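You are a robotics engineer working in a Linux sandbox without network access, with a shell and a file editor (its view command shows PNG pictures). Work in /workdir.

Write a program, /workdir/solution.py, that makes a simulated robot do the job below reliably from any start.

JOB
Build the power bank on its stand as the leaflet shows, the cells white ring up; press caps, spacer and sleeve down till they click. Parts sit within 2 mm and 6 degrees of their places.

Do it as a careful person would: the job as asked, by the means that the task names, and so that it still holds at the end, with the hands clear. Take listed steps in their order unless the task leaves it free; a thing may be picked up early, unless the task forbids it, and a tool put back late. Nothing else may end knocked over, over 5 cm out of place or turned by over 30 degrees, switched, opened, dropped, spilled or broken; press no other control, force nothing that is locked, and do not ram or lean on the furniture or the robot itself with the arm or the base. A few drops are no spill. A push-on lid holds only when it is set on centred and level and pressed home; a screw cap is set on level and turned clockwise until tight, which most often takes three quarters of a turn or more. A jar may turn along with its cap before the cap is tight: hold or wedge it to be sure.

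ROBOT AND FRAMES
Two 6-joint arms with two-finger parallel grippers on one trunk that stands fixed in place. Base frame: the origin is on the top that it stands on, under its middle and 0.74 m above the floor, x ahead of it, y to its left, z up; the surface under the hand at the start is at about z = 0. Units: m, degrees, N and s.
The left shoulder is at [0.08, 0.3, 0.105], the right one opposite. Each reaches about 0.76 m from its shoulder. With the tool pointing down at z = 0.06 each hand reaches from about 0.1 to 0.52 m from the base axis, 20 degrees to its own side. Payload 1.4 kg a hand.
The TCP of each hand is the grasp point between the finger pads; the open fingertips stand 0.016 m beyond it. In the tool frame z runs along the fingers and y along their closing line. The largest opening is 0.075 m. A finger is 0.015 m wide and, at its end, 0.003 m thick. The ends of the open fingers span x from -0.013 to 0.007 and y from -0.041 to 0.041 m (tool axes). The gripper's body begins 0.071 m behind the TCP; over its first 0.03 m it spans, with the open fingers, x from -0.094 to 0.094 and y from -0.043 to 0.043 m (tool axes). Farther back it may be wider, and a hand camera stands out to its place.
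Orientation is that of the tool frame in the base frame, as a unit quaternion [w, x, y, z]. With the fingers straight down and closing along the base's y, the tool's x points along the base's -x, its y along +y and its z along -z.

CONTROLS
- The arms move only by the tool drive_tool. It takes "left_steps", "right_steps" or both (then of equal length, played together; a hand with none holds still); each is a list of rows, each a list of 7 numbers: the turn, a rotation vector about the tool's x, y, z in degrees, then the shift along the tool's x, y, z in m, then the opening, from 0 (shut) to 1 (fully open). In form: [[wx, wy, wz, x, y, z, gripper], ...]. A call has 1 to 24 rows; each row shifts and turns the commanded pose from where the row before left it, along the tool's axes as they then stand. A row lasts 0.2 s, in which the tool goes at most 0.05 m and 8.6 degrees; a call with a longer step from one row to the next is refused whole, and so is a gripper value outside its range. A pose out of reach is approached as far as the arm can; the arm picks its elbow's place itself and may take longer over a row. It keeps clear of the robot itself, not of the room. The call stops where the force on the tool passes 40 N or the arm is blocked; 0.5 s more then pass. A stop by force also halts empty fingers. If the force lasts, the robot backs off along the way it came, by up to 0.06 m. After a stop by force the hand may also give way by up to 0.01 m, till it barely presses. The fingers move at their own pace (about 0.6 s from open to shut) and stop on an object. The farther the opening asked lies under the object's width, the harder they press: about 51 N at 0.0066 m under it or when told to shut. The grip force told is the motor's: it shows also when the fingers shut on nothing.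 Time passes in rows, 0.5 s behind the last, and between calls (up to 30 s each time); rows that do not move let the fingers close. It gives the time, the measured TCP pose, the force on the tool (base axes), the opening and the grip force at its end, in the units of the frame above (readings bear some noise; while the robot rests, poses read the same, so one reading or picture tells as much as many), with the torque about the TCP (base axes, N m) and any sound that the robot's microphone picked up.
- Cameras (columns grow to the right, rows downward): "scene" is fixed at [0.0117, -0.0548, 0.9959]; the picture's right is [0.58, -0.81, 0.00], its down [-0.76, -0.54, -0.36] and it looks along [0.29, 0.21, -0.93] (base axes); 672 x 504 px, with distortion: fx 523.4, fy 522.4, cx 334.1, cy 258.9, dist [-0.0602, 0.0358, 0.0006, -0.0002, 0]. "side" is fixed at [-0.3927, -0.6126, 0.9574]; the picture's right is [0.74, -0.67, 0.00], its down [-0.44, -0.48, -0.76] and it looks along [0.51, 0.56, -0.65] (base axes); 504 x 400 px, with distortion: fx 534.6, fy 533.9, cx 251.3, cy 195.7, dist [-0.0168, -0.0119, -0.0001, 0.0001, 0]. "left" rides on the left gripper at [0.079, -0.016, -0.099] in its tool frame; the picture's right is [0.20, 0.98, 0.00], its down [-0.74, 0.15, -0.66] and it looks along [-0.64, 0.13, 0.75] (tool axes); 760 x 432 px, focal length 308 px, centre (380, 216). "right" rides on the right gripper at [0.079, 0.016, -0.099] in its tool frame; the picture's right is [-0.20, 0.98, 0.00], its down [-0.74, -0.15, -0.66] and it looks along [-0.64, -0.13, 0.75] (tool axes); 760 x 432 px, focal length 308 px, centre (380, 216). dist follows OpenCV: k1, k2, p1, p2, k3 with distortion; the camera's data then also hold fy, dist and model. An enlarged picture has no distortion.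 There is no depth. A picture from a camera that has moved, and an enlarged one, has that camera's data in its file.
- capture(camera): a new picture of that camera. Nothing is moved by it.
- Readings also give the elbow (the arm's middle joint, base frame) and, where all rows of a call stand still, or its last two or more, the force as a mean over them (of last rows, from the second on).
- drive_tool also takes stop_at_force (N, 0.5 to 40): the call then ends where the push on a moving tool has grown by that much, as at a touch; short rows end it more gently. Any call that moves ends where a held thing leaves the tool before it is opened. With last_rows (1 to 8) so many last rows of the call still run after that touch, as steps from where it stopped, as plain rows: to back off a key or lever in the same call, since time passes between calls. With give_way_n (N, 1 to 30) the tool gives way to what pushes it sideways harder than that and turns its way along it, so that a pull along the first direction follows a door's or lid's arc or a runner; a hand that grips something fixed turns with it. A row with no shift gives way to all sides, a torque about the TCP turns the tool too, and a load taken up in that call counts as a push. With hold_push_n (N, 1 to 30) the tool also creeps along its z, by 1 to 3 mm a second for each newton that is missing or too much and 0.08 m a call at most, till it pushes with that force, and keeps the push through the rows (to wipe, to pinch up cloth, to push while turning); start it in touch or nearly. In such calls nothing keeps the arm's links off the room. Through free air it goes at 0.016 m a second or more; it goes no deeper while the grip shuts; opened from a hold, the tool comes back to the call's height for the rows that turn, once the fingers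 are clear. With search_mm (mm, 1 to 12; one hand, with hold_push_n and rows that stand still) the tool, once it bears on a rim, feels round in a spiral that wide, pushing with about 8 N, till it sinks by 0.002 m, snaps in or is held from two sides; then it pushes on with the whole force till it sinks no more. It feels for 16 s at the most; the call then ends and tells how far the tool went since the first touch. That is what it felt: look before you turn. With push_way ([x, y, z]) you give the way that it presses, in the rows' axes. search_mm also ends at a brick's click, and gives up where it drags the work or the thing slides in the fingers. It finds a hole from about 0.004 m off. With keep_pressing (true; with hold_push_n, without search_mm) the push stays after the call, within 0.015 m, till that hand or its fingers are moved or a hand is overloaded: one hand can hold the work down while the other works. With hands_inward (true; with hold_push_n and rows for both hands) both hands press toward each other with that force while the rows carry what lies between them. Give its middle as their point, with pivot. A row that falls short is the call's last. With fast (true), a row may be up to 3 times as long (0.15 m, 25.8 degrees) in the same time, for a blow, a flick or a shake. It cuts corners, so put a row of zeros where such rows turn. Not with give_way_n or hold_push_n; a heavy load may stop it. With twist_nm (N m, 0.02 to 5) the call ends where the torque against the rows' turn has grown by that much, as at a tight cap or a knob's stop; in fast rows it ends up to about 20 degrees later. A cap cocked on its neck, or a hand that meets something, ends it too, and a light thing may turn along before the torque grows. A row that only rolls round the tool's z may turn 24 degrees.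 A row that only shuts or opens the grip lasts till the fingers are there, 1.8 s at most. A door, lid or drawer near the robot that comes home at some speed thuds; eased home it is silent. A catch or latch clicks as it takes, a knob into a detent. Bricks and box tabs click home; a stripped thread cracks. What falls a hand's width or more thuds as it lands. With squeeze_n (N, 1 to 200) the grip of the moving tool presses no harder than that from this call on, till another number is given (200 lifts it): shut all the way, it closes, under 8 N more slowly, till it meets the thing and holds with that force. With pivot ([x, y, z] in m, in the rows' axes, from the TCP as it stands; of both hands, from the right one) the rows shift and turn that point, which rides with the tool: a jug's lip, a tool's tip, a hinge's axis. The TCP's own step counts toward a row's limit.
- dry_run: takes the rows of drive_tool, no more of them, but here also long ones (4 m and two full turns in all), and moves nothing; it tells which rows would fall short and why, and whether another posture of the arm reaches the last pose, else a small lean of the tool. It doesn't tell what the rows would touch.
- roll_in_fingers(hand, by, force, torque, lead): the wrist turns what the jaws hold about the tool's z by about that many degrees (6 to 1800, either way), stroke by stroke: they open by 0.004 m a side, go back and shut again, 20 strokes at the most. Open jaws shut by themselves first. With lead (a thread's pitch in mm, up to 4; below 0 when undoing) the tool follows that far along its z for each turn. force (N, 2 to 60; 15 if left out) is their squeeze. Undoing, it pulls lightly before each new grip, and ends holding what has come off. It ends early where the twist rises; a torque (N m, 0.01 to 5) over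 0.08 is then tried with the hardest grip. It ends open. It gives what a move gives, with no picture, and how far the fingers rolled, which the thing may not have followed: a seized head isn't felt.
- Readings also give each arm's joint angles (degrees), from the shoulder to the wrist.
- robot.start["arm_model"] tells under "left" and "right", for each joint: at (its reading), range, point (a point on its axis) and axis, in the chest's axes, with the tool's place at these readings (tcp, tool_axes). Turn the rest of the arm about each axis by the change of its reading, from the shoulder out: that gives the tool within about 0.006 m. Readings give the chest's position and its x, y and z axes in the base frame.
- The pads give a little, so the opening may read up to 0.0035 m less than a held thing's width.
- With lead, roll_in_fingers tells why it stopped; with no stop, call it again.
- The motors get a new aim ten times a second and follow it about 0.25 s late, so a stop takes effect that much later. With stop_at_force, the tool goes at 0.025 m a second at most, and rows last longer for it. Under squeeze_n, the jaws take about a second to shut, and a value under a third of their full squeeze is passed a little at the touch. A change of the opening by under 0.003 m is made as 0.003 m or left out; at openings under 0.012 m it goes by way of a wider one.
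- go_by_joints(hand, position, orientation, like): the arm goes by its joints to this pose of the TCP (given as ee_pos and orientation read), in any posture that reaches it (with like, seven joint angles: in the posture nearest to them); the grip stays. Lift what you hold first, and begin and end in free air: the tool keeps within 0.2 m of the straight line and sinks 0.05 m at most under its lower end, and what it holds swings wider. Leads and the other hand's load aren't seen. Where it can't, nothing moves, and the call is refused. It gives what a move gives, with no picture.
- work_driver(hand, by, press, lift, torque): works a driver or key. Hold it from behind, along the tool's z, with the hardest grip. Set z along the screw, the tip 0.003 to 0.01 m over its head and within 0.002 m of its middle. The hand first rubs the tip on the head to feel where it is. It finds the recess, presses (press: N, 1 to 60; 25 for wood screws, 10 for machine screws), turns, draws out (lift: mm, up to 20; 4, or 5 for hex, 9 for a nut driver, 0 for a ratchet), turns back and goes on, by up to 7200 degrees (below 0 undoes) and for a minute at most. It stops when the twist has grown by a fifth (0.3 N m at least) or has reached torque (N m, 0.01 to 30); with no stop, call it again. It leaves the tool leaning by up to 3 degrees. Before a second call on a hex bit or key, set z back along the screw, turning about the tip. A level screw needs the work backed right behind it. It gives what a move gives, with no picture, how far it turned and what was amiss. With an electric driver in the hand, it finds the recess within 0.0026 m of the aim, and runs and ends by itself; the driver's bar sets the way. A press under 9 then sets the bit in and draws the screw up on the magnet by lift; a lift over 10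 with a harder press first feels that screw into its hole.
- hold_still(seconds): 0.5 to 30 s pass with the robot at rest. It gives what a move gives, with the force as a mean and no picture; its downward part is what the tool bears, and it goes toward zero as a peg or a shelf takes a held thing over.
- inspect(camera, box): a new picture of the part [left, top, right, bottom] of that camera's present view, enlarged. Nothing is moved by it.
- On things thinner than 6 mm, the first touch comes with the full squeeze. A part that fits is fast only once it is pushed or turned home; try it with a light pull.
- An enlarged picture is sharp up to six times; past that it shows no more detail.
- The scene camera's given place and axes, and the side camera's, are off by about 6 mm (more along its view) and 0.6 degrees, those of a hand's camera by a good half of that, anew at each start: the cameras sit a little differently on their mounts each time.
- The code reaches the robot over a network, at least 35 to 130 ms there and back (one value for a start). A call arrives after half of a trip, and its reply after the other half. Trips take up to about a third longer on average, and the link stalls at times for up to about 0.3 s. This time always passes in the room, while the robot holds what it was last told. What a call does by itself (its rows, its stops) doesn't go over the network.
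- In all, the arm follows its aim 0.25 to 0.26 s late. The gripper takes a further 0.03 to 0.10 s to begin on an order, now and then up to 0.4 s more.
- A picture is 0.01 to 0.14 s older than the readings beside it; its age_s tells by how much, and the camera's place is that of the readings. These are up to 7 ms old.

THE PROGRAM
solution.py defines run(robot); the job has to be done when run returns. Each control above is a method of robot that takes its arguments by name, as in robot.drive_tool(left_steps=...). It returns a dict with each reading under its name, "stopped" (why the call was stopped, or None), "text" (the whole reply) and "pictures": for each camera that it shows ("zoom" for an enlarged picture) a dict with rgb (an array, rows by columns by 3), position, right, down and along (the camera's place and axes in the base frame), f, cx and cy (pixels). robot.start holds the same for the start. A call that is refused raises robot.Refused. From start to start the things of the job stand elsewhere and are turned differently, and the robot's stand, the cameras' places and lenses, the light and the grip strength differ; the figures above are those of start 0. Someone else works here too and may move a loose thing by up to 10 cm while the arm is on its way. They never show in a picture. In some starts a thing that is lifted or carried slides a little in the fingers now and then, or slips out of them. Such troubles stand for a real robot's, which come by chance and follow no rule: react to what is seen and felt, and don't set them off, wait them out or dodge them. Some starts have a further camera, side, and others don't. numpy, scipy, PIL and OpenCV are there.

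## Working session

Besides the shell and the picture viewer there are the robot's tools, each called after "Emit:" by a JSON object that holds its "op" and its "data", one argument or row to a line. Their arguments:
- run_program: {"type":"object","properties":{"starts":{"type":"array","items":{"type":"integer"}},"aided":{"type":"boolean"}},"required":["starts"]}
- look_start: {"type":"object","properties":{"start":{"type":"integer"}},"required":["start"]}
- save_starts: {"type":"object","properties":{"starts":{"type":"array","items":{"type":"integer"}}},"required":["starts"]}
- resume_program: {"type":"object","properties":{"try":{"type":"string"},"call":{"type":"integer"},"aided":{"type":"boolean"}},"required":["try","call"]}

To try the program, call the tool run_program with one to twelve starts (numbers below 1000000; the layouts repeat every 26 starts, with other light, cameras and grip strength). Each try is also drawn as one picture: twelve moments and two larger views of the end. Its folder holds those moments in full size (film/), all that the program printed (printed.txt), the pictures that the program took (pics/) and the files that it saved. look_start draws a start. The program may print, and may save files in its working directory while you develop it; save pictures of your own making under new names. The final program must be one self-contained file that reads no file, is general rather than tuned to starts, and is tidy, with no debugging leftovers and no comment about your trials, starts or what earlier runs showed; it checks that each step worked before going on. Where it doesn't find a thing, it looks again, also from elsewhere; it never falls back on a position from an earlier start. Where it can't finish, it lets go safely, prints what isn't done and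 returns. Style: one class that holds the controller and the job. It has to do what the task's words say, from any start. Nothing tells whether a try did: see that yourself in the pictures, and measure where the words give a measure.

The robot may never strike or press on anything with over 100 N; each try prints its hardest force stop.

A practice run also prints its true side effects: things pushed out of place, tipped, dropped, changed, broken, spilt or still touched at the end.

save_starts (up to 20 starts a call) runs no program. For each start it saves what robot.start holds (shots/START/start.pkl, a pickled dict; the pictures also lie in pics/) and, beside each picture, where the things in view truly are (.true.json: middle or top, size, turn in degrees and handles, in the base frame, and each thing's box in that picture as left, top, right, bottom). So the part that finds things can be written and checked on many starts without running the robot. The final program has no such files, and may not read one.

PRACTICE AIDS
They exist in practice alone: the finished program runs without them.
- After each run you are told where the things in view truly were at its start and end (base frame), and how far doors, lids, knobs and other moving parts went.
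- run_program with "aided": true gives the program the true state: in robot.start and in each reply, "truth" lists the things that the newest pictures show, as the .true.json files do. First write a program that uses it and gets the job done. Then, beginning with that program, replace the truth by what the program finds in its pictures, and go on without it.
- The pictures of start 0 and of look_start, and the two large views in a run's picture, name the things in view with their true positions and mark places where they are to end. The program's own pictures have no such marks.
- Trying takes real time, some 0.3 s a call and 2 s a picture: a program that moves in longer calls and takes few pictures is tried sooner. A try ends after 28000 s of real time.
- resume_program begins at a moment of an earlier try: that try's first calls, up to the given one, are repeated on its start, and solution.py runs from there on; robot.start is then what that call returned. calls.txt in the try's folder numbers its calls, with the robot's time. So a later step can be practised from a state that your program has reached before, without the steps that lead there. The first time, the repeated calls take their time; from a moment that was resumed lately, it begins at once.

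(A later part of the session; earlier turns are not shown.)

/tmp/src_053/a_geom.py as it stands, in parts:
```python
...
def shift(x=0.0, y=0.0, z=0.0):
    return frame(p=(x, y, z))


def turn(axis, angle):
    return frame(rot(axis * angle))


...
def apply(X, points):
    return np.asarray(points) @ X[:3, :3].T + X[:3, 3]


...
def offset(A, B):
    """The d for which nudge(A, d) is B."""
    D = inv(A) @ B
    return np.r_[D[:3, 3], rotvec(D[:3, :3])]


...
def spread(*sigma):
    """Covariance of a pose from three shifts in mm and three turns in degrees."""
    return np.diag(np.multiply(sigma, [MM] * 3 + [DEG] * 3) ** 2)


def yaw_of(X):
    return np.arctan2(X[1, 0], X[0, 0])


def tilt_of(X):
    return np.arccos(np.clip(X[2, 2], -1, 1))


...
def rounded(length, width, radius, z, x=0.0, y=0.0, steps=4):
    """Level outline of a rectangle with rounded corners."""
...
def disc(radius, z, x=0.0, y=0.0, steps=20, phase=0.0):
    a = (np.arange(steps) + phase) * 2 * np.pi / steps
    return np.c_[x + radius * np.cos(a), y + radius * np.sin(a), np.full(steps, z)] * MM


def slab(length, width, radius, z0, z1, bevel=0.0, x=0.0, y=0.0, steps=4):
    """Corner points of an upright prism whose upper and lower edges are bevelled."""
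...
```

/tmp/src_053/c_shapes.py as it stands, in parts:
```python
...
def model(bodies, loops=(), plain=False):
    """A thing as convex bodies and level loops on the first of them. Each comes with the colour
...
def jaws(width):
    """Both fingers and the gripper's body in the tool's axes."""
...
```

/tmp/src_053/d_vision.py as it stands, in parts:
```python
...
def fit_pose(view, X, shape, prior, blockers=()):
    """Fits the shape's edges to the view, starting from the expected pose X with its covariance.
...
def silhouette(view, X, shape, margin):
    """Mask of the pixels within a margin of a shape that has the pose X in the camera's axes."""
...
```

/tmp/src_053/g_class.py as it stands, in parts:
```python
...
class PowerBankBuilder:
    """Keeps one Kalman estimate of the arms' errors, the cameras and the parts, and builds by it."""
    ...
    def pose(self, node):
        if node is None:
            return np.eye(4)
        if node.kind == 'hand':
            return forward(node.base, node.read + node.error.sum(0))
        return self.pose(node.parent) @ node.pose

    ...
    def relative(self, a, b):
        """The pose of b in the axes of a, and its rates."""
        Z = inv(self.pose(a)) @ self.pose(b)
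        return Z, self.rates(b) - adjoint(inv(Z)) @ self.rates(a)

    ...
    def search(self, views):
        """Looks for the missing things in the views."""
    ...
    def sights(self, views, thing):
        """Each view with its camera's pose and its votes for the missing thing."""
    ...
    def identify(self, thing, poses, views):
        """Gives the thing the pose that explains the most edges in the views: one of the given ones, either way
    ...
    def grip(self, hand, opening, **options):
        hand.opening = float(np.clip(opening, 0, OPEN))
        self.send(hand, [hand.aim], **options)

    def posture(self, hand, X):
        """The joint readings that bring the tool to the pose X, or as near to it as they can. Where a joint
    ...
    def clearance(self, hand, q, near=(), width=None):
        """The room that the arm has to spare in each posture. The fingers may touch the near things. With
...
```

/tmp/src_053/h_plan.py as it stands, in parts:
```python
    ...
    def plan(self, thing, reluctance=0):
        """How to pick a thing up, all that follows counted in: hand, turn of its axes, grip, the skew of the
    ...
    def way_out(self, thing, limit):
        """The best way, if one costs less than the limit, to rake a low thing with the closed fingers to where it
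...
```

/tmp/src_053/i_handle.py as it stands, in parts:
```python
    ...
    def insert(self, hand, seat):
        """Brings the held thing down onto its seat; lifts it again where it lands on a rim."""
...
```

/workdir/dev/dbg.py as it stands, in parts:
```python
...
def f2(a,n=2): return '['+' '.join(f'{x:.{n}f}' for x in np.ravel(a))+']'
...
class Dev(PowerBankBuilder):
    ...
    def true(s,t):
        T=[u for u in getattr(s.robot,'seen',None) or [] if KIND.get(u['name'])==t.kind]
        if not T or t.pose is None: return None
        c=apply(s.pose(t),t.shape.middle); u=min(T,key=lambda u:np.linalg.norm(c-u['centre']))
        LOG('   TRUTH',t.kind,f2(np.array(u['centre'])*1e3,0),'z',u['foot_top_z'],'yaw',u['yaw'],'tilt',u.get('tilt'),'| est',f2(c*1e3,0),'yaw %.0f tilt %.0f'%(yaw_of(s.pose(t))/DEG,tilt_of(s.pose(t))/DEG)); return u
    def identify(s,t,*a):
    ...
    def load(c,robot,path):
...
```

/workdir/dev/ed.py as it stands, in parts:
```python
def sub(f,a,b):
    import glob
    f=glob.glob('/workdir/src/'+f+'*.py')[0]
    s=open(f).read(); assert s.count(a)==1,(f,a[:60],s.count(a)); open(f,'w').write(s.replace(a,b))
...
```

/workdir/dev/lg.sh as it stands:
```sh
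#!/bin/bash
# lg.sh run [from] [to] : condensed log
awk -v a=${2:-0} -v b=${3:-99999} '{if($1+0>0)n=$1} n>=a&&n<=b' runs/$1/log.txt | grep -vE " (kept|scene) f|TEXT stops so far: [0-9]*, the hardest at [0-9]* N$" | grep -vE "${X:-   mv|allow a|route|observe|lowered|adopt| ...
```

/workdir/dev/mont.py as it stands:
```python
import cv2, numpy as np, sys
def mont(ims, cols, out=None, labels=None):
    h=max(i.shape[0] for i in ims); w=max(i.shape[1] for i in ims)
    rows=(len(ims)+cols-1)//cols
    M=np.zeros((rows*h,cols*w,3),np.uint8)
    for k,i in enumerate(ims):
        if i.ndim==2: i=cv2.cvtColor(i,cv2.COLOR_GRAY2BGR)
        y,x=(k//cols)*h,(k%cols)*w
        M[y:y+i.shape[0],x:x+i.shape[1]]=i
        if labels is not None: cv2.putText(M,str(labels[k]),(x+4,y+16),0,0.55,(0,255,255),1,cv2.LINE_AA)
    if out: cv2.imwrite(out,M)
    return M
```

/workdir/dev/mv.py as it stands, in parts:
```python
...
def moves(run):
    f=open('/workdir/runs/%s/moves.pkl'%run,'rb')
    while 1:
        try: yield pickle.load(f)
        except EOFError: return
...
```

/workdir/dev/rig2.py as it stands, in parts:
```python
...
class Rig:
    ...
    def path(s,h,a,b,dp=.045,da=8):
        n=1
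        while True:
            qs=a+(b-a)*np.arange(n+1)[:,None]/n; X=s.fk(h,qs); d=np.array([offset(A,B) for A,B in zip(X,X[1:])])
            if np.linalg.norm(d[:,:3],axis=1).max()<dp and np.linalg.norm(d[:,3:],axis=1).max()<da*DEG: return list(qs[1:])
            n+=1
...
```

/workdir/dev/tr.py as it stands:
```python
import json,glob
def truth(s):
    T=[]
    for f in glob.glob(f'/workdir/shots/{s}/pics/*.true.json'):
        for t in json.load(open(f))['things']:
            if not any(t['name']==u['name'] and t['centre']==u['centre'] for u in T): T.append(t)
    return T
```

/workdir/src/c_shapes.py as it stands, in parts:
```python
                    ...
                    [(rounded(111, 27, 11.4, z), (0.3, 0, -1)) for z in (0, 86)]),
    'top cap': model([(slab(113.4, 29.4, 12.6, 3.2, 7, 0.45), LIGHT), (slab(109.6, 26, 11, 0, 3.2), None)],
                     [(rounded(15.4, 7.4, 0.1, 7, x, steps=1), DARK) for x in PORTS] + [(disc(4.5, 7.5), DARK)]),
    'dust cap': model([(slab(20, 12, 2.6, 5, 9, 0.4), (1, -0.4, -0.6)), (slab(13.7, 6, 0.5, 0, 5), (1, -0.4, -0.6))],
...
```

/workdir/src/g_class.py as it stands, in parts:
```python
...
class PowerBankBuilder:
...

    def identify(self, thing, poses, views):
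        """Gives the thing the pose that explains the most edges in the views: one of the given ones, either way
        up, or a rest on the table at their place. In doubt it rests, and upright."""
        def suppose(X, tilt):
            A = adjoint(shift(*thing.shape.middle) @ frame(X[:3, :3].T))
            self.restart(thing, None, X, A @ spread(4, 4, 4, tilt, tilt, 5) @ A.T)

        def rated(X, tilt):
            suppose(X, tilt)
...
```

```bash
cd /workdir; cat > /tmp/gs.py <<'E'
import glob,re,collections,sys
S=collections.defaultdict(lambda:[0,0,[]])
for f in sorted(glob.glob('runs/0[345]*/log.txt')):
    cur=None
    for l in open(f):
        m=re.match(r'(\d+) PLAN (.+?) \[(\S+) (\S+) (\S+)\] tilt (\d+) .*tip \[(\S+) (\S+) (\S+)\] lean (\S+)',l)
        if m: cur=m; held=False; continue
        if cur and ' width ' in l and not held:
            held=True; k=cur[2]; key=(k,'off' if abs(float(cur[7]))>15 else 'mid', ('table' if float(cur[5])<6 else 'ribs') if k in('plate','board','foot cap') else '', 'up' if int(cur[6])<45 else 'over')
            S[key][0]+=1
        if cur and held and 'TROUBLE' in l and 'left the tool' in l or cur and held and 'TROUBLE' in l and 'sits badly' in l:
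            S[key][1]+=1; S[key][2].append(f.split('/')[1].replace('_start','s')); cur=None
        elif 'TROUBLE' in l or 'fitted' in l or 'HOOK' in l: cur=None
for k in sorted(S): print(k,S[k][0],S[k][1],' '.join(sorted(set(S[k][2]))))
E
python3 /tmp/gs.py
cat > /tmp/fs.py <<'E'
import glob,pickle,numpy as np,collections
S=collections.defaultdict(list)
for f in sorted(glob.glob('runs/0[45]*/moves.pkl')):
    with open(f,'rb') as h:
        while True:
            try: m=pickle.load(h)
            except EOFError: break
            w=[x for x in m['who'] if x not in('follow','send')]
            S[tuple(w[:2])].append((m['F'][2],np.linalg.norm(m['F']),f.split('/')[1],m['n']))
for k,v in sorted(S.items()):
    if len(v)>30:
        a=np.array([x[1] for x in v]); z=np.array([x[0] for x in v]); print(k,len(v),'|F|',np.percentile(a,[50,99,99.9,100]).round(1),'Fz',np.percentile(z,[1,99,100]).round(1),(a>10).sum())
E
python3 /tmp/fs.py
```

```text
('board', 'mid', 'ribs', 'over') 3 0 
('board', 'mid', 'ribs', 'up') 37 2 046s20 048s57
('board', 'mid', 'table', 'up') 1 0 
('board', 'off', 'ribs', 'up') 4 0 
('bridge', 'mid', '', 'up') 30 3 046s22 053s67
('bridge', 'off', '', 'up') 4 0 
('cell', 'mid', '', 'over') 11 1 053s64
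('cell', 'mid', '', 'up') 166 7 046s19 048s42 048s44 048s54 053s61 053s64 053s77
('dust cap', 'mid', '', 'over') 9 0 
('dust cap', 'mid', '', 'up') 81 2 044s5 045s5
('foot cap', 'mid', 'ribs', 'up') 36 2 045s5 048s44
('foot cap', 'mid', 'table', 'up') 1 0 
('foot cap', 'off', 'ribs', 'up') 2 0 
('foot cap', 'off', 'table', 'up') 1 0 
('plate', 'mid', 'ribs', 'up') 39 5 046s20 048s62 053s66 053s71 053s77
('plate', 'mid', 'table', 'over') 1 0 
('plate', 'mid', 'table', 'up') 4 2 046s20 053s66
('plate', 'off', 'ribs', 'up') 1 0 
('plate', 'off', 'table', 'over') 7 0 
('plate', 'off', 'table', 'up') 6 6 053s66
('sleeve', 'mid', '', 'up') 30 1 053s77
('spacer', 'mid', '', 'up') 37 1 046s20
('spacer', 'off', '', 'up') 3 0 
('top cap', 'mid', '', 'up') 31 3 053s59 053s71
('top cap', 'off', '', 'over') 1 0 
('top cap', 'off', '', 'up') 7 3 053s59 053s71
('approach',) 126 |F| [ 2.2 16.4 19.9 20.3] Fz [-0.8 15.4 19.4] 19
('approach', 'align') 1243 |F| [1.1 2.9 5.5 7.1] Fz [-1.9  1.5  7. ] 0
('approach', 'lower') 373 |F| [ 1.5 25.2 26.4 26.6] Fz [-1.1 24.4 26.5] 28
('glide',) 504 |F| [ 1.8 28.5 33.2 33.8] Fz [-2.5 27.9 33.6] 23
('glide', 'insert') 177 |F| [ 4.1  8.5 10.8 11.2] Fz [ 0.9  8.2 11.1] 1
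('glide', 'lower') 862 |F| [ 1.6 27.6 32.7 33.6] Fz [-1.9 27.1 33.5] 84
('glide', 'put_down') 112 |F| [ 3.1 11.8 19.  19.9] Fz [-1.2 11.1 19.3] 9
('glide', 'rise') 1136 |F| [ 1.9  5.9  9.5 13.1] Fz [-2.8  0.2  3.6] 1
('glide', 'tap') 214 |F| [ 3.5  9.4 10.9 11.2] Fz [-0.9  9.1 10.7] 2
('grip', 'close_on') 571 |F| [ 2.6 21.8 30.  33.5] Fz [-0.7 21.2 33.5] 9
('grip', 'pick') 70 |F| [ 2.3 34.6 36.  36.2] Fz [-0.7 34.4 36. ] 10
('grip', 'release') 516 |F| [ 1.5  7.7 16.1 20.2] Fz [-1.2  7.3 19.4] 2
('grip', 'tap') 214 |F| [1.9 4.4 5.1 5.2] Fz [-2.4  0.9  1.7] 0
('move',) 796 |F| [ 1.7  5.1 10.8 11.4] Fz [-2.   2.2 11.2] 2
('move', 'centre') 541 |F| [ 1.4  4.9 11.2 14.9] Fz [-0.6  2.2 14.7] 1
('move', 'survey') 216 |F| [1.5 2.9 3.  3. ] Fz [-2.2  2.   2.9] 0
('move', 'travel') 1728 |F| [ 1.9  4.7 11.9 19.8] Fz [-2.3  2.1  9.3] 2
('press', 'fit') 325 |F| [12.6 36.  39.8 40.5] Fz [-0.8 35.1 40.5] 200
('press', 'tap') 553 |F| [12.1 24.3 27.1 28.4] Fz [-1.5 23.3 26.2] 351
('relax', 'fit') 43 |F| [1.  3.3 3.9 4. ] Fz [-1.4  3.   3.8] 0
('sink', 'insert') 777 |F| [ 1.9  9.7 11.5 11.5] Fz [-1.6  8.9 11.5] 7
```

```bash
cd /workdir; cat > /tmp/fs2.py <<'E'
import glob,pickle,numpy as np,collections
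S=collections.defaultdict(list)
for f in sorted(glob.glob('runs/0[45]*/moves.pkl')):
    with open(f,'rb') as h:
        while True:
            try: m=pickle.load(h)
            except EOFError: break
            w=[x for x in m['who'] if x not in('follow','send')]
            if np.linalg.norm(m['F'])>7.5 and not {'press','sink','insert','tap','release','put_down'}&set(w[:2]): S[f.split('/')[1]].append((m['n'],w[1] if len(w)>1 else w[0],round(m['F'][2])))
for k,v in S.items(): print(k,len(v),' '.join('%d:%s:%d'%x for x in v[:7]))
E
python3 /tmp/fs2.py; grep -n "PLAN top cap" -A22 runs/053_start59/log.txt | grep -vE "   mv|route|allow" | cut -c1-140 | head -40
```

```text
040_start2 1 329:glide:10
040_start3 38 107:glide:12 109:approach:9 110:approach:10 111:approach:11 112:approach:12 113:approach:12 114:approach:12
040_start8 1 322:move:8
044_start5 1 84:glide:10
045_start5 19 76:glide:14 100:glide:8 140:approach:7 141:approach:8 142:approach:7 143:approach:9 144:approach:7
045_start6 13 78:glide:7 225:glide:10 249:glide:10 251:approach:10 252:approach:12 253:approach:11 254:approach:12
046_start15 1 75:travel:9
046_start18 7 346:travel:9 347:travel:8 366:rise:-2 367:rise:-2 380:rise:-1 382:rise:-2 383:rise:-2
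046_start20 4 145:pick:8 146:close_on:8 466:pick:11 467:close_on:7
046_start22 2 520:pick:7 521:close_on:8
046_start23 42 42:lower:18 43:lower:13 44:lower:19 45:lower:17 46:lower:22 47:lower:21 48:lower:23
048_start57 13 476:pick:8 536:centre:7 538:centre:8 540:lower:10 544:lower:8 548:lower:10 552:lower:9
048_start60 1 343:hook:5
049_start31 1 106:glide:9
049_start34 1 60:glide:8
049_start5 1 139:glide:8
050_start31 1 186:glide:7
050_start5 1 52:glide:8
053_start66 89 111:lower:14 112:lower:13 113:lower:18 114:lower:14 115:lower:20 116:lower:16 117:lower:23
053_start67 1 49:travel:8
053_start71 13 607:lower:8 609:lower:8 615:lower:8 617:lower:8 618:close_on:8 896:lower:8 897:lower:10
723:329 PLAN top cap [149 -166 0] tilt 0 left w29 skew [0 0] tip [-32 0 4] lean 10 roll -0 cost 4.5 seat 0/-1
726-331 observe top cap left f307 OK m0.95 s1.00 [4.3 1.8 6.5 0.5 -0.7 -0.1]
727-   TEXT every row is in reach
729-334 observe top cap left f696 OK m1.00 s1.00 [-1.8 -0.6 1.0 -0.2 -0.4 -0.0]
730-   TEXT every row is in reach
732-336 lowered [1.08 2.02 1.41 -0.28 0.13 -0.23]
733-   TEXT every row is in reach
735-338 lowered [-0.07 2.02 0.02 -0.51 -0.08 -0.11]
736-   TEXT every row is in reach
737-340 width top cap 28.40
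738-   TEXT every row is in reach
742-345 observe top cap left f708 NO m0.55 s0.73 [1.2 -0.4 -0.1 -0.6 0.6 -0.7]
743-345 observe top cap left f708 NO m0.53 s0.72 [2.7 0.2 -1.8 0.5 0.0 -0.8]
744-346 observe top cap left f307 NO None
--
767:374 PLAN top cap [151 -170 0] tilt 0 left w29 skew [0 0] tip [0 0 6] lean 40 roll -0 cost 8.0 seat 0/-1
770-377 observe top cap left f307 OK m1.00 s0.74 [-1.1 -1.6 -0.1 -0.2 -0.5 -0.2]
771-   TEXT every row is in reach
773-380 observe top cap left f751 OK m0.72 s1.00 [0.3 0.6 -0.6 -0.0 0.3 0.2]
774-   TEXT every row is in reach
776-382 lowered [-2.21 -1.05 0.53 0.06 -0.35 0.07]
777-   TEXT every row is in reach
779-384 lowered [-1.22 -0.67 1.60 0.02 -0.22 0.13]
780-   TEXT every row is in reach
781-386 width top cap 28.70
782-   TEXT every row is in reach
785-   TEXT every row is in reach
787-392 observe top cap left f926 OK m0.65 s0.90 [1.7 0.3 -0.1 -0.3 -0.3 -0.5]
788-392 observe top cap left f926 OK m0.65 s0.90 [1.8 0.3 -0.2 -0.2 -0.3 -0.5]
789-393 observe top cap left f307 NO None
--
814:423 PLAN top cap [152 -176 0] tilt 0 right w29 skew [0 0] tip [0 0 4] lean -10 roll 0 cost 8.8 aside
816-   TEXT every row is in reach
817-   TEXT every row is in reach
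819-428 observe top cap right f307 OK m1.00 s1.00 [5.7 -0.7 -0.3 -0.0 0.1 0.3]
820-   TEXT every row is in reach
822-431 observe top cap right f534 OK m1.00 s1.00 [-0.2 0.2 0.6 0.0 0.6 -0.2]
823-   TEXT every row is in reach
825-433 lowered [0.52 0.39 -0.23 -0.04 -0.15 -0.03]
826-   TEXT every row is in reach
```

```bash
cd /workdir; X="   mv|allow a|route|TEXT every" dev/lg.sh 053_start59 342 352 | cut -c1-120;  X="   mv|allow a|route|TEXT every" dev/lg.sh 053_start59 390 400| cut -c1-120; python3 dev/show.py 053_start59 345,346,392,393 "cols=2,gamma=.8"
```

```text
345 observe top cap left f708 NO m0.55 s0.73 [1.2 -0.4 -0.1 -0.6 0.6 -0.7]
345 observe top cap left f708 NO m0.53 s0.72 [2.7 0.2 -1.8 0.5 0.0 -0.8]
346 observe top cap left f307 NO None
348 observe top cap left f708 NO m0.55 s0.73 [1.5 -0.2 -0.4 -0.8 0.5 -0.6]
348 observe top cap left f708 NO m0.53 s0.72 [2.9 0.3 -2.0 0.5 -0.1 -0.7]
349 observe top cap left f307 NO None
349 TROUBLE the top cap sits badly in the fingers
351 observe top cap left f708 OK m0.81 s0.74 [-0.8 -0.5 0.1 -0.9 -0.3 -0.9]
351 observe top cap left f708 NO m0.58 s0.72 [2.3 -0.1 -1.3 -0.9 0.1 -0.8]
392 observe top cap left f926 OK m0.65 s0.90 [1.7 0.3 -0.1 -0.3 -0.3 -0.5]
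392 observe top cap left f926 OK m0.65 s0.90 [1.8 0.3 -0.2 -0.2 -0.3 -0.5]
393 observe top cap left f307 NO None
395 observe top cap left f926 OK m0.63 s0.90 [-0.0 -0.2 0.5 -0.3 0.0 0.0]
395 observe top cap left f926 NO m0.37 s0.88 [8.6 0.5 -0.7 0.1 0.4 -0.1]
396 observe top cap left f307 OK m0.70 s0.33 [3.6 -0.4 20.7 1.5 67.5 2.8]
396 TROUBLE the top cap sits badly in the fingers
399 observe top cap left f926 NO m0.47 s0.89 [3.7 0.8 -0.5 -0.3 -0.3 -0.6]
399 observe top cap left f926 NO m0.53 s0.89 [3.0 -0.1 0.7 -1.0 1.0 -0.2]
```

View /workdir/v/a.png

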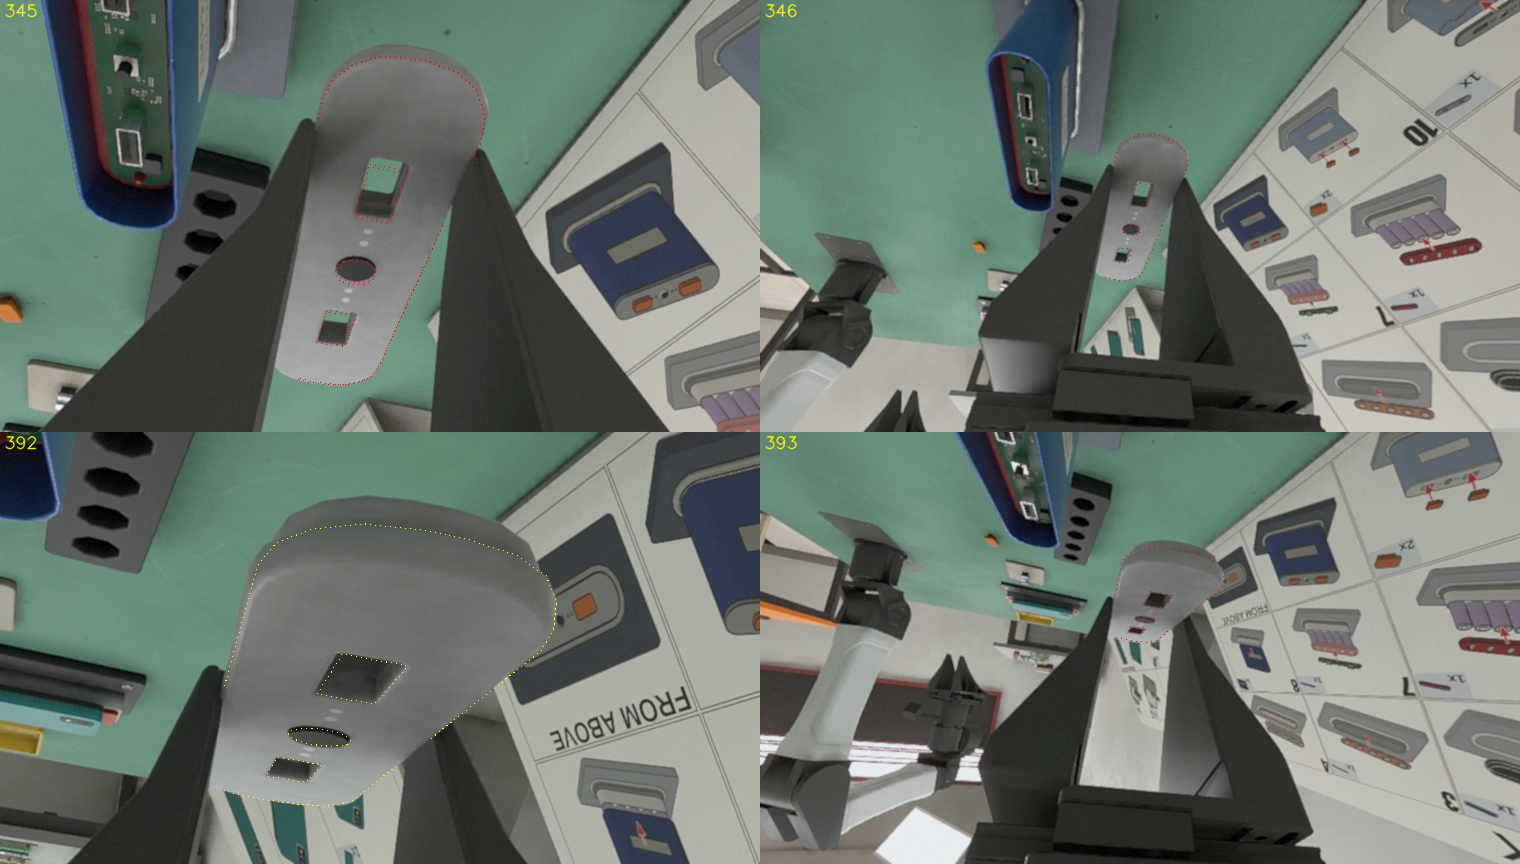

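```bash
cd /workdir; cat dev/show.py | head -30; cat > dev/wt.py <<'E'
from lib import *
import sys,collections
def load(kind,pattern,held=None):
    out=[]
    for f in sorted(glob.glob('runs/%s/obs.pkl'%pattern)):
        seen=set()
        with open(f,'rb') as h:
            while True:
                try: o=pickle.load(h)
                except EOFError: break
                if o['kind']==kind and o['id'] not in seen and (held is None or o['held']==held) and o['fit'] is not None and o['fit'].match>.5 and np.linalg.norm(offset(o['Z'],o['fit'].pose)[:3])<.01:
                    seen.add(o['id']); o['dir']=f[:-7]; out.append(o)
    return out
def view(o): return Record(image=cv2.imread(o['dir']+'view%03d.jpg'%o['id'])[...,::-1].astype(np.float32)/.8,f=o['f'],centre=o['centre'])
def blockers(o): return [(Y,MODELS[k] if isinstance(k,str) else jaws(k),g) for Y,k,g in o['blockers']]
def compare(kind,pattern,shapes):
    O=load(kind,pattern); R=np.zeros((len(O),len(shapes)))
    for i,o in enumerate(O):
        v=view(o); B=blockers(o)
        for j,s in enumerate(shapes.values()):
            f=fit_pose(v,o['fit'].pose,s,spread(1,1,1,1,1,1),B); R[i,j]=f.match if f else 0
    H=np.array([o['held'] for o in O]); Bt=np.array([o['built'] for o in O])
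    for j,k in enumerate(shapes):
        print(str(k).ljust(24),*['%s(%d) %s'%(n,m.sum(),np.percentile(R[m,j],[2,10,50]).round(2)) for n,m in (('held',H),('built',Bt),('loose',~H&~Bt)) if m.any()])
    return O,R
E
cat > /tmp/t1.py <<'E'
import sys; sys.path.insert(0,'dev')
from wt import *
def tc(w): return model([(slab(113.4, 29.4, 12.6, 3.2, 7, 0.45), w), (slab(109.6, 26, 11, 0, 3.2), None)],[(rounded(15.4, 7.4, 0.1, 7, x, steps=1), DARK) for x in PORTS] + [(disc(4.5, 7.5), DARK)])
compare('top cap','0[45]*',{w:tc(w) for w in [LIGHT,(1,-.5,.2),(1,-.7,.2),(1,-.7,0),(1,-.4,0),(1,-.9,.3),(1,-.2,-.1)]})
E
export OMP_NUM_THREADS=1; time python3 /tmp/t1.py
```

```text
from ana import *
def loadobs(run):
    O=[]
    with open(sorted(glob.glob(f'/workdir/runs/{run}*/obs.pkl'),key=len)[0] if '/' not in run else run+'/obs.pkl','rb') as f:
        while True:
            try: O.append(pickle.load(f))
            except EOFError: break
    d=os.path.dirname(f.name)
    for o in O: o['dir']=d
    return O
def oview(o): return Record(image=cv2.imread(o['dir']+'/view%03d.jpg'%o['id'])[...,::-1].astype(np.float32)/.8,f=o['f'],centre=o['centre'])
def oblock(o): return [(Y,MODELS[k] if isinstance(k,str) else jaws(k) if i==0 else MODELS['foot cap'],g) for i,(Y,k,g) in enumerate(o['blockers'])]
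def show(run,ns,cols=2,k=1,gamma=.7,lines=True,out='/workdir/v/a.png',crop=None):
    O=loadobs(run); ims=[]
    for n in ns:
        L=[o for o in O if o['n']==n and o['kind'] in MODELS]; v=oview(L[0]); L=[o for o in L if o['id']==L[0]['id']]
        im=draw(v,[],k,gamma)
        for o in L if lines else []:
            X=o['fit'].pose if o['fit'] else o['Z']; P=outline(v,X,MODELS[o['kind']],5/k,oblock(o))[0]
            for p in np.round((pixels(v,apply(X,P))+.5)*k-.5).astype(int): im[p[1],p[0]]=(0,255,255) if o['good'] else (0,0,255)
        if crop: im=im[int(crop[1]*k):int(crop[3]*k),int(crop[0]*k):int(crop[2]*k)]
        ims.append(im)
    mont(ims,cols,out,ns)
if __name__=='__main__':
    a=sys.argv; show(a[1],[int(x) for x in a[2].split(',')],**eval('dict(%s)'%(a[3] if len(a)>3 else '')))
Still running in the background as job /tmp/bash_jobs.1000/04785c291301 (pid 15948).
```

```bash
tail -8 /tmp/bash_jobs.1000/04785c291301/stdout; tail -4 /tmp/bash_jobs.1000/04785c291301/stderr; cd /workdir; ps aux --sort=-%cpu | head -4 | cut -c1-150
```

```text
    a=sys.argv; show(a[1],[int(x) for x in a[2].split(',')],**eval('dict(%s)'%(a[3] if len(a)>3 else '')))
(0.7, -0.1, 0.4)         held(147) [0.58 0.71 0.88] built(344) [0.68 0.81 0.96] loose(275) [0.55 0.67 0.95]
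(1, -0.5, 0.2)           held(147) [0.6  0.75 0.9 ] built(344) [0.64 0.82 0.97] loose(275) [0.54 0.67 0.96]
(1, -0.7, 0.2)           held(147) [0.6  0.76 0.91] built(344) [0.62 0.82 0.97] loose(275) [0.52 0.68 0.96]
(1, -0.7, 0)             held(147) [0.57 0.76 0.92] built(344) [0.64 0.79 0.96] loose(275) [0.51 0.68 0.96]
(1, -0.4, 0)             held(147) [0.6  0.75 0.9 ] built(344) [0.65 0.82 0.97] loose(275) [0.53 0.67 0.96]
(1, -0.9, 0.3)           held(147) [0.6  0.76 0.92] built(344) [0.61 0.81 0.97] loose(275) [0.52 0.68 0.96]
(1, -0.2, -0.1)          held(147) [0.59 0.74 0.9 ] built(344) [0.66 0.82 0.97] loose(275) [0.54 0.67 0.96]

real	14m43.179s
user	14m40.524s
sys	0m0.673s
USER       PID %CPU %MEM    VSZ   RSS TTY      STAT START   TIME COMMAND
root     14314  0.4  0.0      0     0 ?        I    13:54   0:37 [kdamond.0]
root         1  0.4  0.3  67596 15524 ?        S<Ll Dec30   4:49 /process_api --firecracker-init --addr 0.0.0.0:2024 --max-ws-buffer-size 32768 --bloc
```

```bash
cd /workdir; cat dev/ed.py; python3 - <<'E'
import sys; sys.path.insert(0,'dev')
from ed import *
sub('c',"""    'top cap': model([(slab(113.4, 29.4, 12.6, 3.2, 7, 0.45), LIGHT), (slab(109.6, 26, 11, 0, 3.2), None)],
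                     [(rounded(15.4, 7.4, 0.1, 7, x, steps=1), DARK) for x in PORTS] + [(disc(4.5, 7.5), DARK)]),""",
"""    'top cap': model([(slab(113.4, 29.4, 12.6, 3.2, 7, 0.45), (1, -0.6, 0.2)), (slab(109.6, 26, 11, 0, 3.2), None)],
                     [(rounded(15.4, 7.4, 0.1, z, x, steps=1), DARK) for x in PORTS for z in (0, 7)] +
                     [(disc(4.5, 7.5), DARK), (rounded(108.8, 25.2, 10.6, 0), LIGHT)]),""")
E
cat > dev/idt.py <<'E'
from mock import *
paths=sys.argv[1:] or sorted(glob.glob('runs/*/state_close*.pkl'))
for path in paths:
    b=Dev.load(None,path); k,poses,u=b.extra; t=b.things[k]; close=b.views[2:4]; N=[]
    b.note=lambda w,*a:N.append(a[1]) if w=='identify' else None
    ok=PowerBankBuilder.identify(b,t,poses,close); X=b.pose(t); z=apply(X,t.shape.corners)[:,2]
    votes=[v[silhouette(c,inv(eye)@X,t.shape,0)].mean() for c,eye,v in b.sights(close,t)]
    o=sorted(N[0].split(),key=lambda s:-int(s.split(':')[1].split('/')[0])); seen=[]; o=[s for s in o if (c:=round(int(s.split(':')[0].strip('r'))/45)) not in seen and not seen.append(c)]
    print(path.split('/')[1].replace('_start','s'),path.split('close')[1][:-4],t.kind.ljust(9),'true',u and (u.get('tilt'),[round(x*1e3) for x in u['foot_top_z']]),ok,'%.0f [%.0f %.0f]'%(tilt_of(X)/DEG,z.min()*1e3,z.max()*1e3),'V',f2(votes),*(N if len(paths)<3 else o[:3]),flush=True)
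E
export OMP_NUM_THREADS=1; time python3 dev/idt.py runs/053_start71/state_close*.pkl 2>&1 | cut -c1-140
```

```text
def sub(f,a,b):
    import glob
    f=glob.glob('/workdir/src/'+f+'*.py')[0]
    s=open(f).read(); assert s.count(a)==1,(f,a[:60],s.count(a)); open(f,'w').write(s.replace(a,b))
def between(f,a,z,b):
    """replace from the start of a up to (not including) z"""
    import glob
    f=glob.glob('/workdir/src/'+f+'*.py')[0]
    s=open(f).read(); assert s.count(a)==1,(f,a[:60],s.count(a)); i=s.index(a); j=s.index(z,i+1) if z else len(s); open(f,'w').write(s[:i]+b+s[j:])
053s71 1001 top cap   true (180, [0, 8]) True 179 [0 8] V [0.83 0.85] 179r:605/83 1:332/72 63:0/0
053s71 138 plate     true (0, [13, 16]) True 1 [11 15] V [0.97 0.97] 0r:1217/99 24:1106/99 180r:570/99
053s71 339 bridge    true (0, [0, 15]) True 0 [0 11] V [0.97 0.92] 0r:1157/100 169:525/100
053s71 488 top cap   true (0, [142, 151]) True 178 [-0 9] V [0.90 0.78] 180r:717/81 0r:431/73 32:391/69
053s71 518 top cap   true (180, [0, 7]) True 178 [0 10] V [0.90 0.76] 180r:887/84 0r:502/74
053s71 577 top cap   true (180, [0, 7]) True 179 [3 12] V [0.88 0.86] 180r:779/91 3:339/69 156:72/57
053s71 597 top cap   true (180, [0, 7]) False 151 [2 59] V [-0.01 0.05] 150:0/22 29:0/33 20:0/7
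053s71 641 top cap   true (180, [0, 7]) True 179 [-0 9] V [0.81 0.61] 180r:437/78 1:251/68
053s71 663 top cap   true (180, [0, 7]) False 84 [118 152] V [0.77 -0.20] 83:35/12 0r:0/0 180r:0/3
053s71 682 top cap   true (180, [0, 7]) False 45 [112 137] V [0.33 -0.37] 44:40/15 136:30/15 0r:0/0
053s71 719 top cap   true (180, [0, 7]) False 37 [-1 38] V [0.01 0.07] 36:233/44 173:207/70 6:188/55
053s71 745 top cap   true (180, [0, 7]) True 179 [0 8] V [0.93 0.87] 180r:619/85 0r:256/65
053s71 764 top cap   true (180, [0, 7]) True 180 [0 8] V [0.75 0.86] 180r:642/80 0r:487/75
053s71 789 top cap   true (180, [0, 7]) True 179 [-0 8] V [0.81 -0.22] 180r:297/86 153:292/89 26:80/62
053s71 815 top cap   true (180, [0, 7]) True 179 [0 8] V [0.77 0.89] 180r:811/87 5:351/74
/workdir/dev/idt.py:7: RuntimeWarning: Mean of empty slice.
  votes=[v[silhouette(c,inv(eye)@X,t.shape,0)].mean() for c,eye,v in b.sights(close,t)]
numpy/_core/_methods.py:144: RuntimeWarning: 
  ret = ret.dtype.type(ret / rcount)
053s71 889 top cap   true (180, [0, 7]) True 179 [0 9] V [nan 0.88] 172:290/79 3:225/74 68:4/23
053s71 971 top cap   true (180, [0, 8]) False 75 [101 151] V [0.04 -0.25] 75:81/24 131:0/10 48:0/11
053s71 978 top cap   true (180, [0, 8]) True 180 [0 7] V [0.83 0.83] 180r:686/86 4:382/73 113:0/0
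real	1m27.443s
user	1m26.804s
sys	0m1.153s
```

```bash
cd /workdir; export OMP_NUM_THREADS=1; cat > /tmp/t2.py <<'E'
import sys; sys.path.insert(0,'dev')
from mock import *
def tc(d,w,e): return model([(slab(113.4, 29.4, 12.6, 3.2, 7, 0.45), (1, -0.6, 0.2)), (slab(109.6, 26, 11, 0, 3.2), None)],
                     [(rounded(15.4+e, 7.4+e, 0.1, z, x, steps=1), DARK) for x in PORTS for z in (0, 7)] + [(disc(4.5, 7.5), DARK)]+([(rounded(109.6-d, 26-d, 11-d/2, 0), w)] if w else []))
V=[]
for n in (518,577,764,815):
    b=Dev.load(None,'runs/053_start71/state_close%d.pkl'%n); k,poses,u=b.extra; t=b.things[k]; close=b.views[2:4]
    PowerBankBuilder.identify(b,t,poses,close)
    V+=[(v,b.relative(v.camera,t)[0]) for v in close]
for a in [(0,None,0),(0,None,.6),(0,None,-.6),(0,LIGHT,0),(.8,LIGHT,0),(1.6,LIGHT,0),(2.4,LIGHT,0)]:
    print(a,np.round([fit_pose(v,Z,tc(*a),spread(1,1,1,1,1,1),v.fingers).match for v,Z in V],2))
E
python3 /tmp/t2.py
```

```text
(0, None, 0) [0.84 0.73 0.79 0.99 0.76 0.8  0.85 0.83]
(0, None, 0.6) [0.83 0.68 0.81 0.89 0.8  0.81 0.84 0.83]
(0, None, -0.6) [0.84 0.62 0.81 0.8  0.75 0.78 0.65 0.75]
(0, (0.7, -0.1, 0.4), 0) [0.94 0.78 0.9  0.95 0.79 0.82 0.9  0.92]
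(0.8, (0.7, -0.1, 0.4), 0) [0.85 0.79 0.78 0.92 0.74 0.72 0.87 0.86]
(1.6, (0.7, -0.1, 0.4), 0) [0.68 0.56 0.6  0.7  0.69 0.6  0.83 0.59]
(2.4, (0.7, -0.1, 0.4), 0) [0.6  0.6  0.58 0.5  0.59 0.55 0.64 0.56]
```

```bash
cd /workdir; export OMP_NUM_THREADS=1; python3 - <<'E'
import sys; sys.path.insert(0,'dev')
from ed import *
sub('c',"rounded(108.8, 25.2, 10.6, 0)","rounded(109.6, 26, 11, 0)")
E
cp -r src /tmp/src_a; (grep -v 040_ /tmp/closes.txt | awk 'NR%2' | xargs python3 -W ignore dev/idt.py > /tmp/idt_a.txt 2>&1 &  grep -v 040_ /tmp/closes.txt | awk 'NR%2==0' | xargs python3 -W ignore dev/idt.py > /tmp/idt_b.txt 2>&1; wait); sort /tmp/idt_a.txt /tmp/idt_b.txt | grep -v 053s71 | grep " True " | awk '{s=$0; sub(/.*V \[/,"",s); sub(/\].*/,"",s); split(s,a," "); m=(a[1]>a[2]?a[1]:a[2]); if(m<0.65) print}' | cut -c1-130
```

```text
053s77 397 cell      true (0, [22, 87]) True 0 [22 87] V [0.19 0.64] 0:334/94 179:171/91 157:168/90
```

```bash
cd /workdir; sort /tmp/idt_a.txt /tmp/idt_b.txt | python3 -c "
import sys,re
n=0
for l in sys.stdin:
    m=re.search(r'true \((\d+), \[(-?\d+), (-?\d+)\]\) (True|False) (\d+) ',l); n+=1
    if not m or m[4]=='False' or abs(int(m[1])-int(m[5]))>15: print(l[:125].rstrip())
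print(n)"
```

```text
045s6 186 board     true (10, [0, 13]) False 0 [0 10] V [0.61 0.33] 0r:331/83 170:278/82
045s6 360 board     true (0, [0, 10]) False 0 [0 10] V [0.65 -0.05] 0r:397/88 175:322/93
046s16 323 board     true (0, [24, 34]) False 104 [-8 84] V [-0.25 -0.25] 103:42/64 0r:0/1 179:0/0
046s19 486 dust cap  true (0, [104, 113]) False 84 [26 47] V [-0.25 -0.25] 84:0/0 120:0/0 59:0/0
046s20 246 spacer    true (0, [0, 22]) False 133 [-1 30] V [0.79 0.98] 133:193/68 90r:66/67 45:62/58
046s23 119 foot cap  true (0, [13, 23]) False 0 [0 10] V [0.77 -0.32] 0r:138/70 180r:107/68 30:66/22
046s23 142 foot cap  true (0, [13, 23]) False 0 [0 10] V [0.69 0.08] 0r:183/82 179:154/85
046s23 186 foot cap  true (0, [13, 23]) False 134 [-0 27] V [0.83 -0.19] 133:191/77 46:175/75 161:167/76
046s23 214 foot cap  true (0, [13, 23]) False 0 [0 10] V [0.65 0.14] 0r:187/85 39:143/79 180r:142/82
046s23 236 foot cap  true (0, [13, 23]) False 0 [0 10] V [0.76 0.19] 0r:188/83 42:160/80 179:152/85
046s23 258 foot cap  true (0, [13, 23]) False 0 [0 10] V [0.78 0.12] 0r:184/84 180r:148/83 24:142/79
048s44 561 dust cap  true (58, [106, 121]) False 63 [3 19] V [-0.28 -0.25] 63:0/15 116:0/15 0r:0/22
048s44 649 dust cap  true (58, [106, 121]) False 73 [23 44] V [-0.25 -0.40] 72:0/16 0r:0/8 59r:0/0
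048s44 719 dust cap  true (0, [109, 118]) False 77 [-1 20] V [-0.25 -0.25] 77:0/35 66:0/0 113:0/0
053s64 294 dust cap  true (180, [0, 9]) False 180 [0 9] V [0.14 -0.09] 180r:12/56 13:0/36 59r:0/33
053s64 303 cell      true (0, [22, 87]) False 145 [-1 61] V [-0.02 -0.07] 145:1/15 48:0/0 21:0/13
053s64 330 dust cap  true (180, [0, 9]) True 99 [-0 13] V [nan 0.33] 118:36/76 179:10/57 59r:9/56
053s64 338 cell      true (0, [22, 87]) False 33 [0 63] V [-0.04 -0.01] 32:0/0 147:0/0 0r:0/0
053s64 366 dust cap  true (180, [0, 9]) False 180 [0 9] V [-0.13 0.05] 180r:11/56 24:0/23 155:0/26
053s64 375 cell      true (0, [22, 87]) False 169 [-0 66] V [-0.00 -0.04] 169:92/69 153:91/67 26:91/55
053s71 488 top cap   true (0, [142, 151]) True 180 [-0 7] V [0.92 0.81] 180r:862/91 0r:431/73 32:391/69
053s71 597 top cap   true (180, [0, 7]) False 151 [2 59] V [-0.01 0.05] 150:0/23 29:0/33 20:0/7
053s71 663 top cap   true (180, [0, 7]) False 84 [118 152] V [0.77 -0.20] 83:35/12 0r:0/0 180r:0/0
053s71 682 top cap   true (180, [0, 7]) False 45 [112 137] V [0.33 -0.37] 44:40/15 136:26/21 0r:0/0
053s71 719 top cap   true (180, [0, 7]) False 180 [10 17] V [0.01 0.07] 179:219/68 6:188/55 153:107/48
053s71 971 top cap   true (180, [0, 8]) False 75 [101 151] V [0.04 -0.25] 75:81/24 131:0/10 48:0/12
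117
```

```bash
cd /workdir; export OMP_NUM_THREADS=1; cat > /tmp/t3.py <<'E'
import sys; sys.path.insert(0,'dev')
from mock import *
b=Dev.load(None,'runs/053_start66/state_close106.pkl'); k,poses,u=b.extra; t=b.things[k]
b.note=lambda *a:None
PowerBankBuilder.identify(b,t,poses,b.views[2:4]); t.last=None
Z=b.relative(b.stand,t)[0]; print(f2(Z[:3,3]*1e3),yaw_of(Z)/DEG, f2(b.pose(b.stand)[:3,3]*1e3), yaw_of(b.pose(b.stand))/DEG)
l=b.plan(t); print(l.cost,l.effort,f2(apply(l.grip,EZ*TIP)*1e3),l.hand.name)
X=b.pose(t)@l.turn@l.grip@l.skew
q=b.posture(l.hand,X)
for w in (.012,.014,.019,.024,.03): print(w,b.clearance(l.hand,q,[t],l.width+w))
print(f2((inv(b.pose(b.stand))@X@shift(z=TIP))[:3,3]*1e3))
print(b.way_out(t,100))
E
python3 /tmp/t3.py
```

```text
[-2.11 55.27 3.56] 4.858217820436759 [388.60 161.89 -0.55] 82.77876654028401
38.65079572453511 8.624858533462808 [-32.00 -0.00 1.63] left
0.012 -0.00268935072027778
0.014 -0.0036857482631733798
0.019 -0.00552795740856806
0.024 -0.006498687219422681
0.03 -0.006513259018592711
[29.77 57.99 1.77]
(namespace(kind='hand', parent=None, pose=None, slot=slice(0, 12, None), name='left', base=array([0.06, 0.3 , 0.  ]), error=array([[-0.036, -0.007, -0.004, -0.016,  0.044,  0.048],
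       [-0.001, -0.   , -0.001,  0.   , -0.   ,  0.   ]]), read=array([-0.298,  0.173,  0.201,  1.269, -0.298,  1.721]), sag=array([-0.001, -0.   , -0.002, -0.003, -0.001,  0.003]), friction=array([0.004, 0.014, 0.012, 0.012, 0.011, 0.01 ]), lag_cov=array([[[ 0., -0.],
        [-0.,  0.]],

       [[ 0., -0.],
        [-0.,  0.]],

       [[ 0.,  0.],
        [ 0.,  0.]],

       [[ 0., -0.],
        [-0.,  0.]],

       [[ 0.,  0.],
        [ 0.,  0.]],

       [[ 0., -0.],
        [-0.,  0.]]]), opening=0.075, held=None, anchored=True, aim=array([-0.295,  0.187,  0.189,  1.278, -0.31 ,  1.733]), camera=namespace(kind='camera', parent=namespace(...), pose=array([[ 0.202, -0.74 , -0.641,  0.075],
       [ 0.979,  0.153,  0.132, -0.015],
       [ 0.   , -0.655,  0.756, -0.093],
       [ 0.   ,  0.   ,  0.   ,  1.   ]]), slot=slice(12, 18, None), name='left', gain=array([0.966, 0.984, 1.02 ], dtype=float32), f=307.6, centre=array([380., 216.]), size=array([760, 432])), bite=0.0207), array([[ 0.211,  0.976, -0.058,  0.058],
       [-0.942,  0.219,  0.256,  0.015],
       [ 0.262,  0.001,  0.965, -0.017],
       [ 0.   ,  0.   ,  0.   ,  1.   ]]), array([[ 1.   ,  0.   ,  0.   , -0.036],
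       [ 0.   ,  1.   ,  0.   , -0.135],
       [ 0.   ,  0.   ,  1.   ,  0.   ],
       [ 0.   ,  0.   ,  0.   ,  1.   ]]))
```

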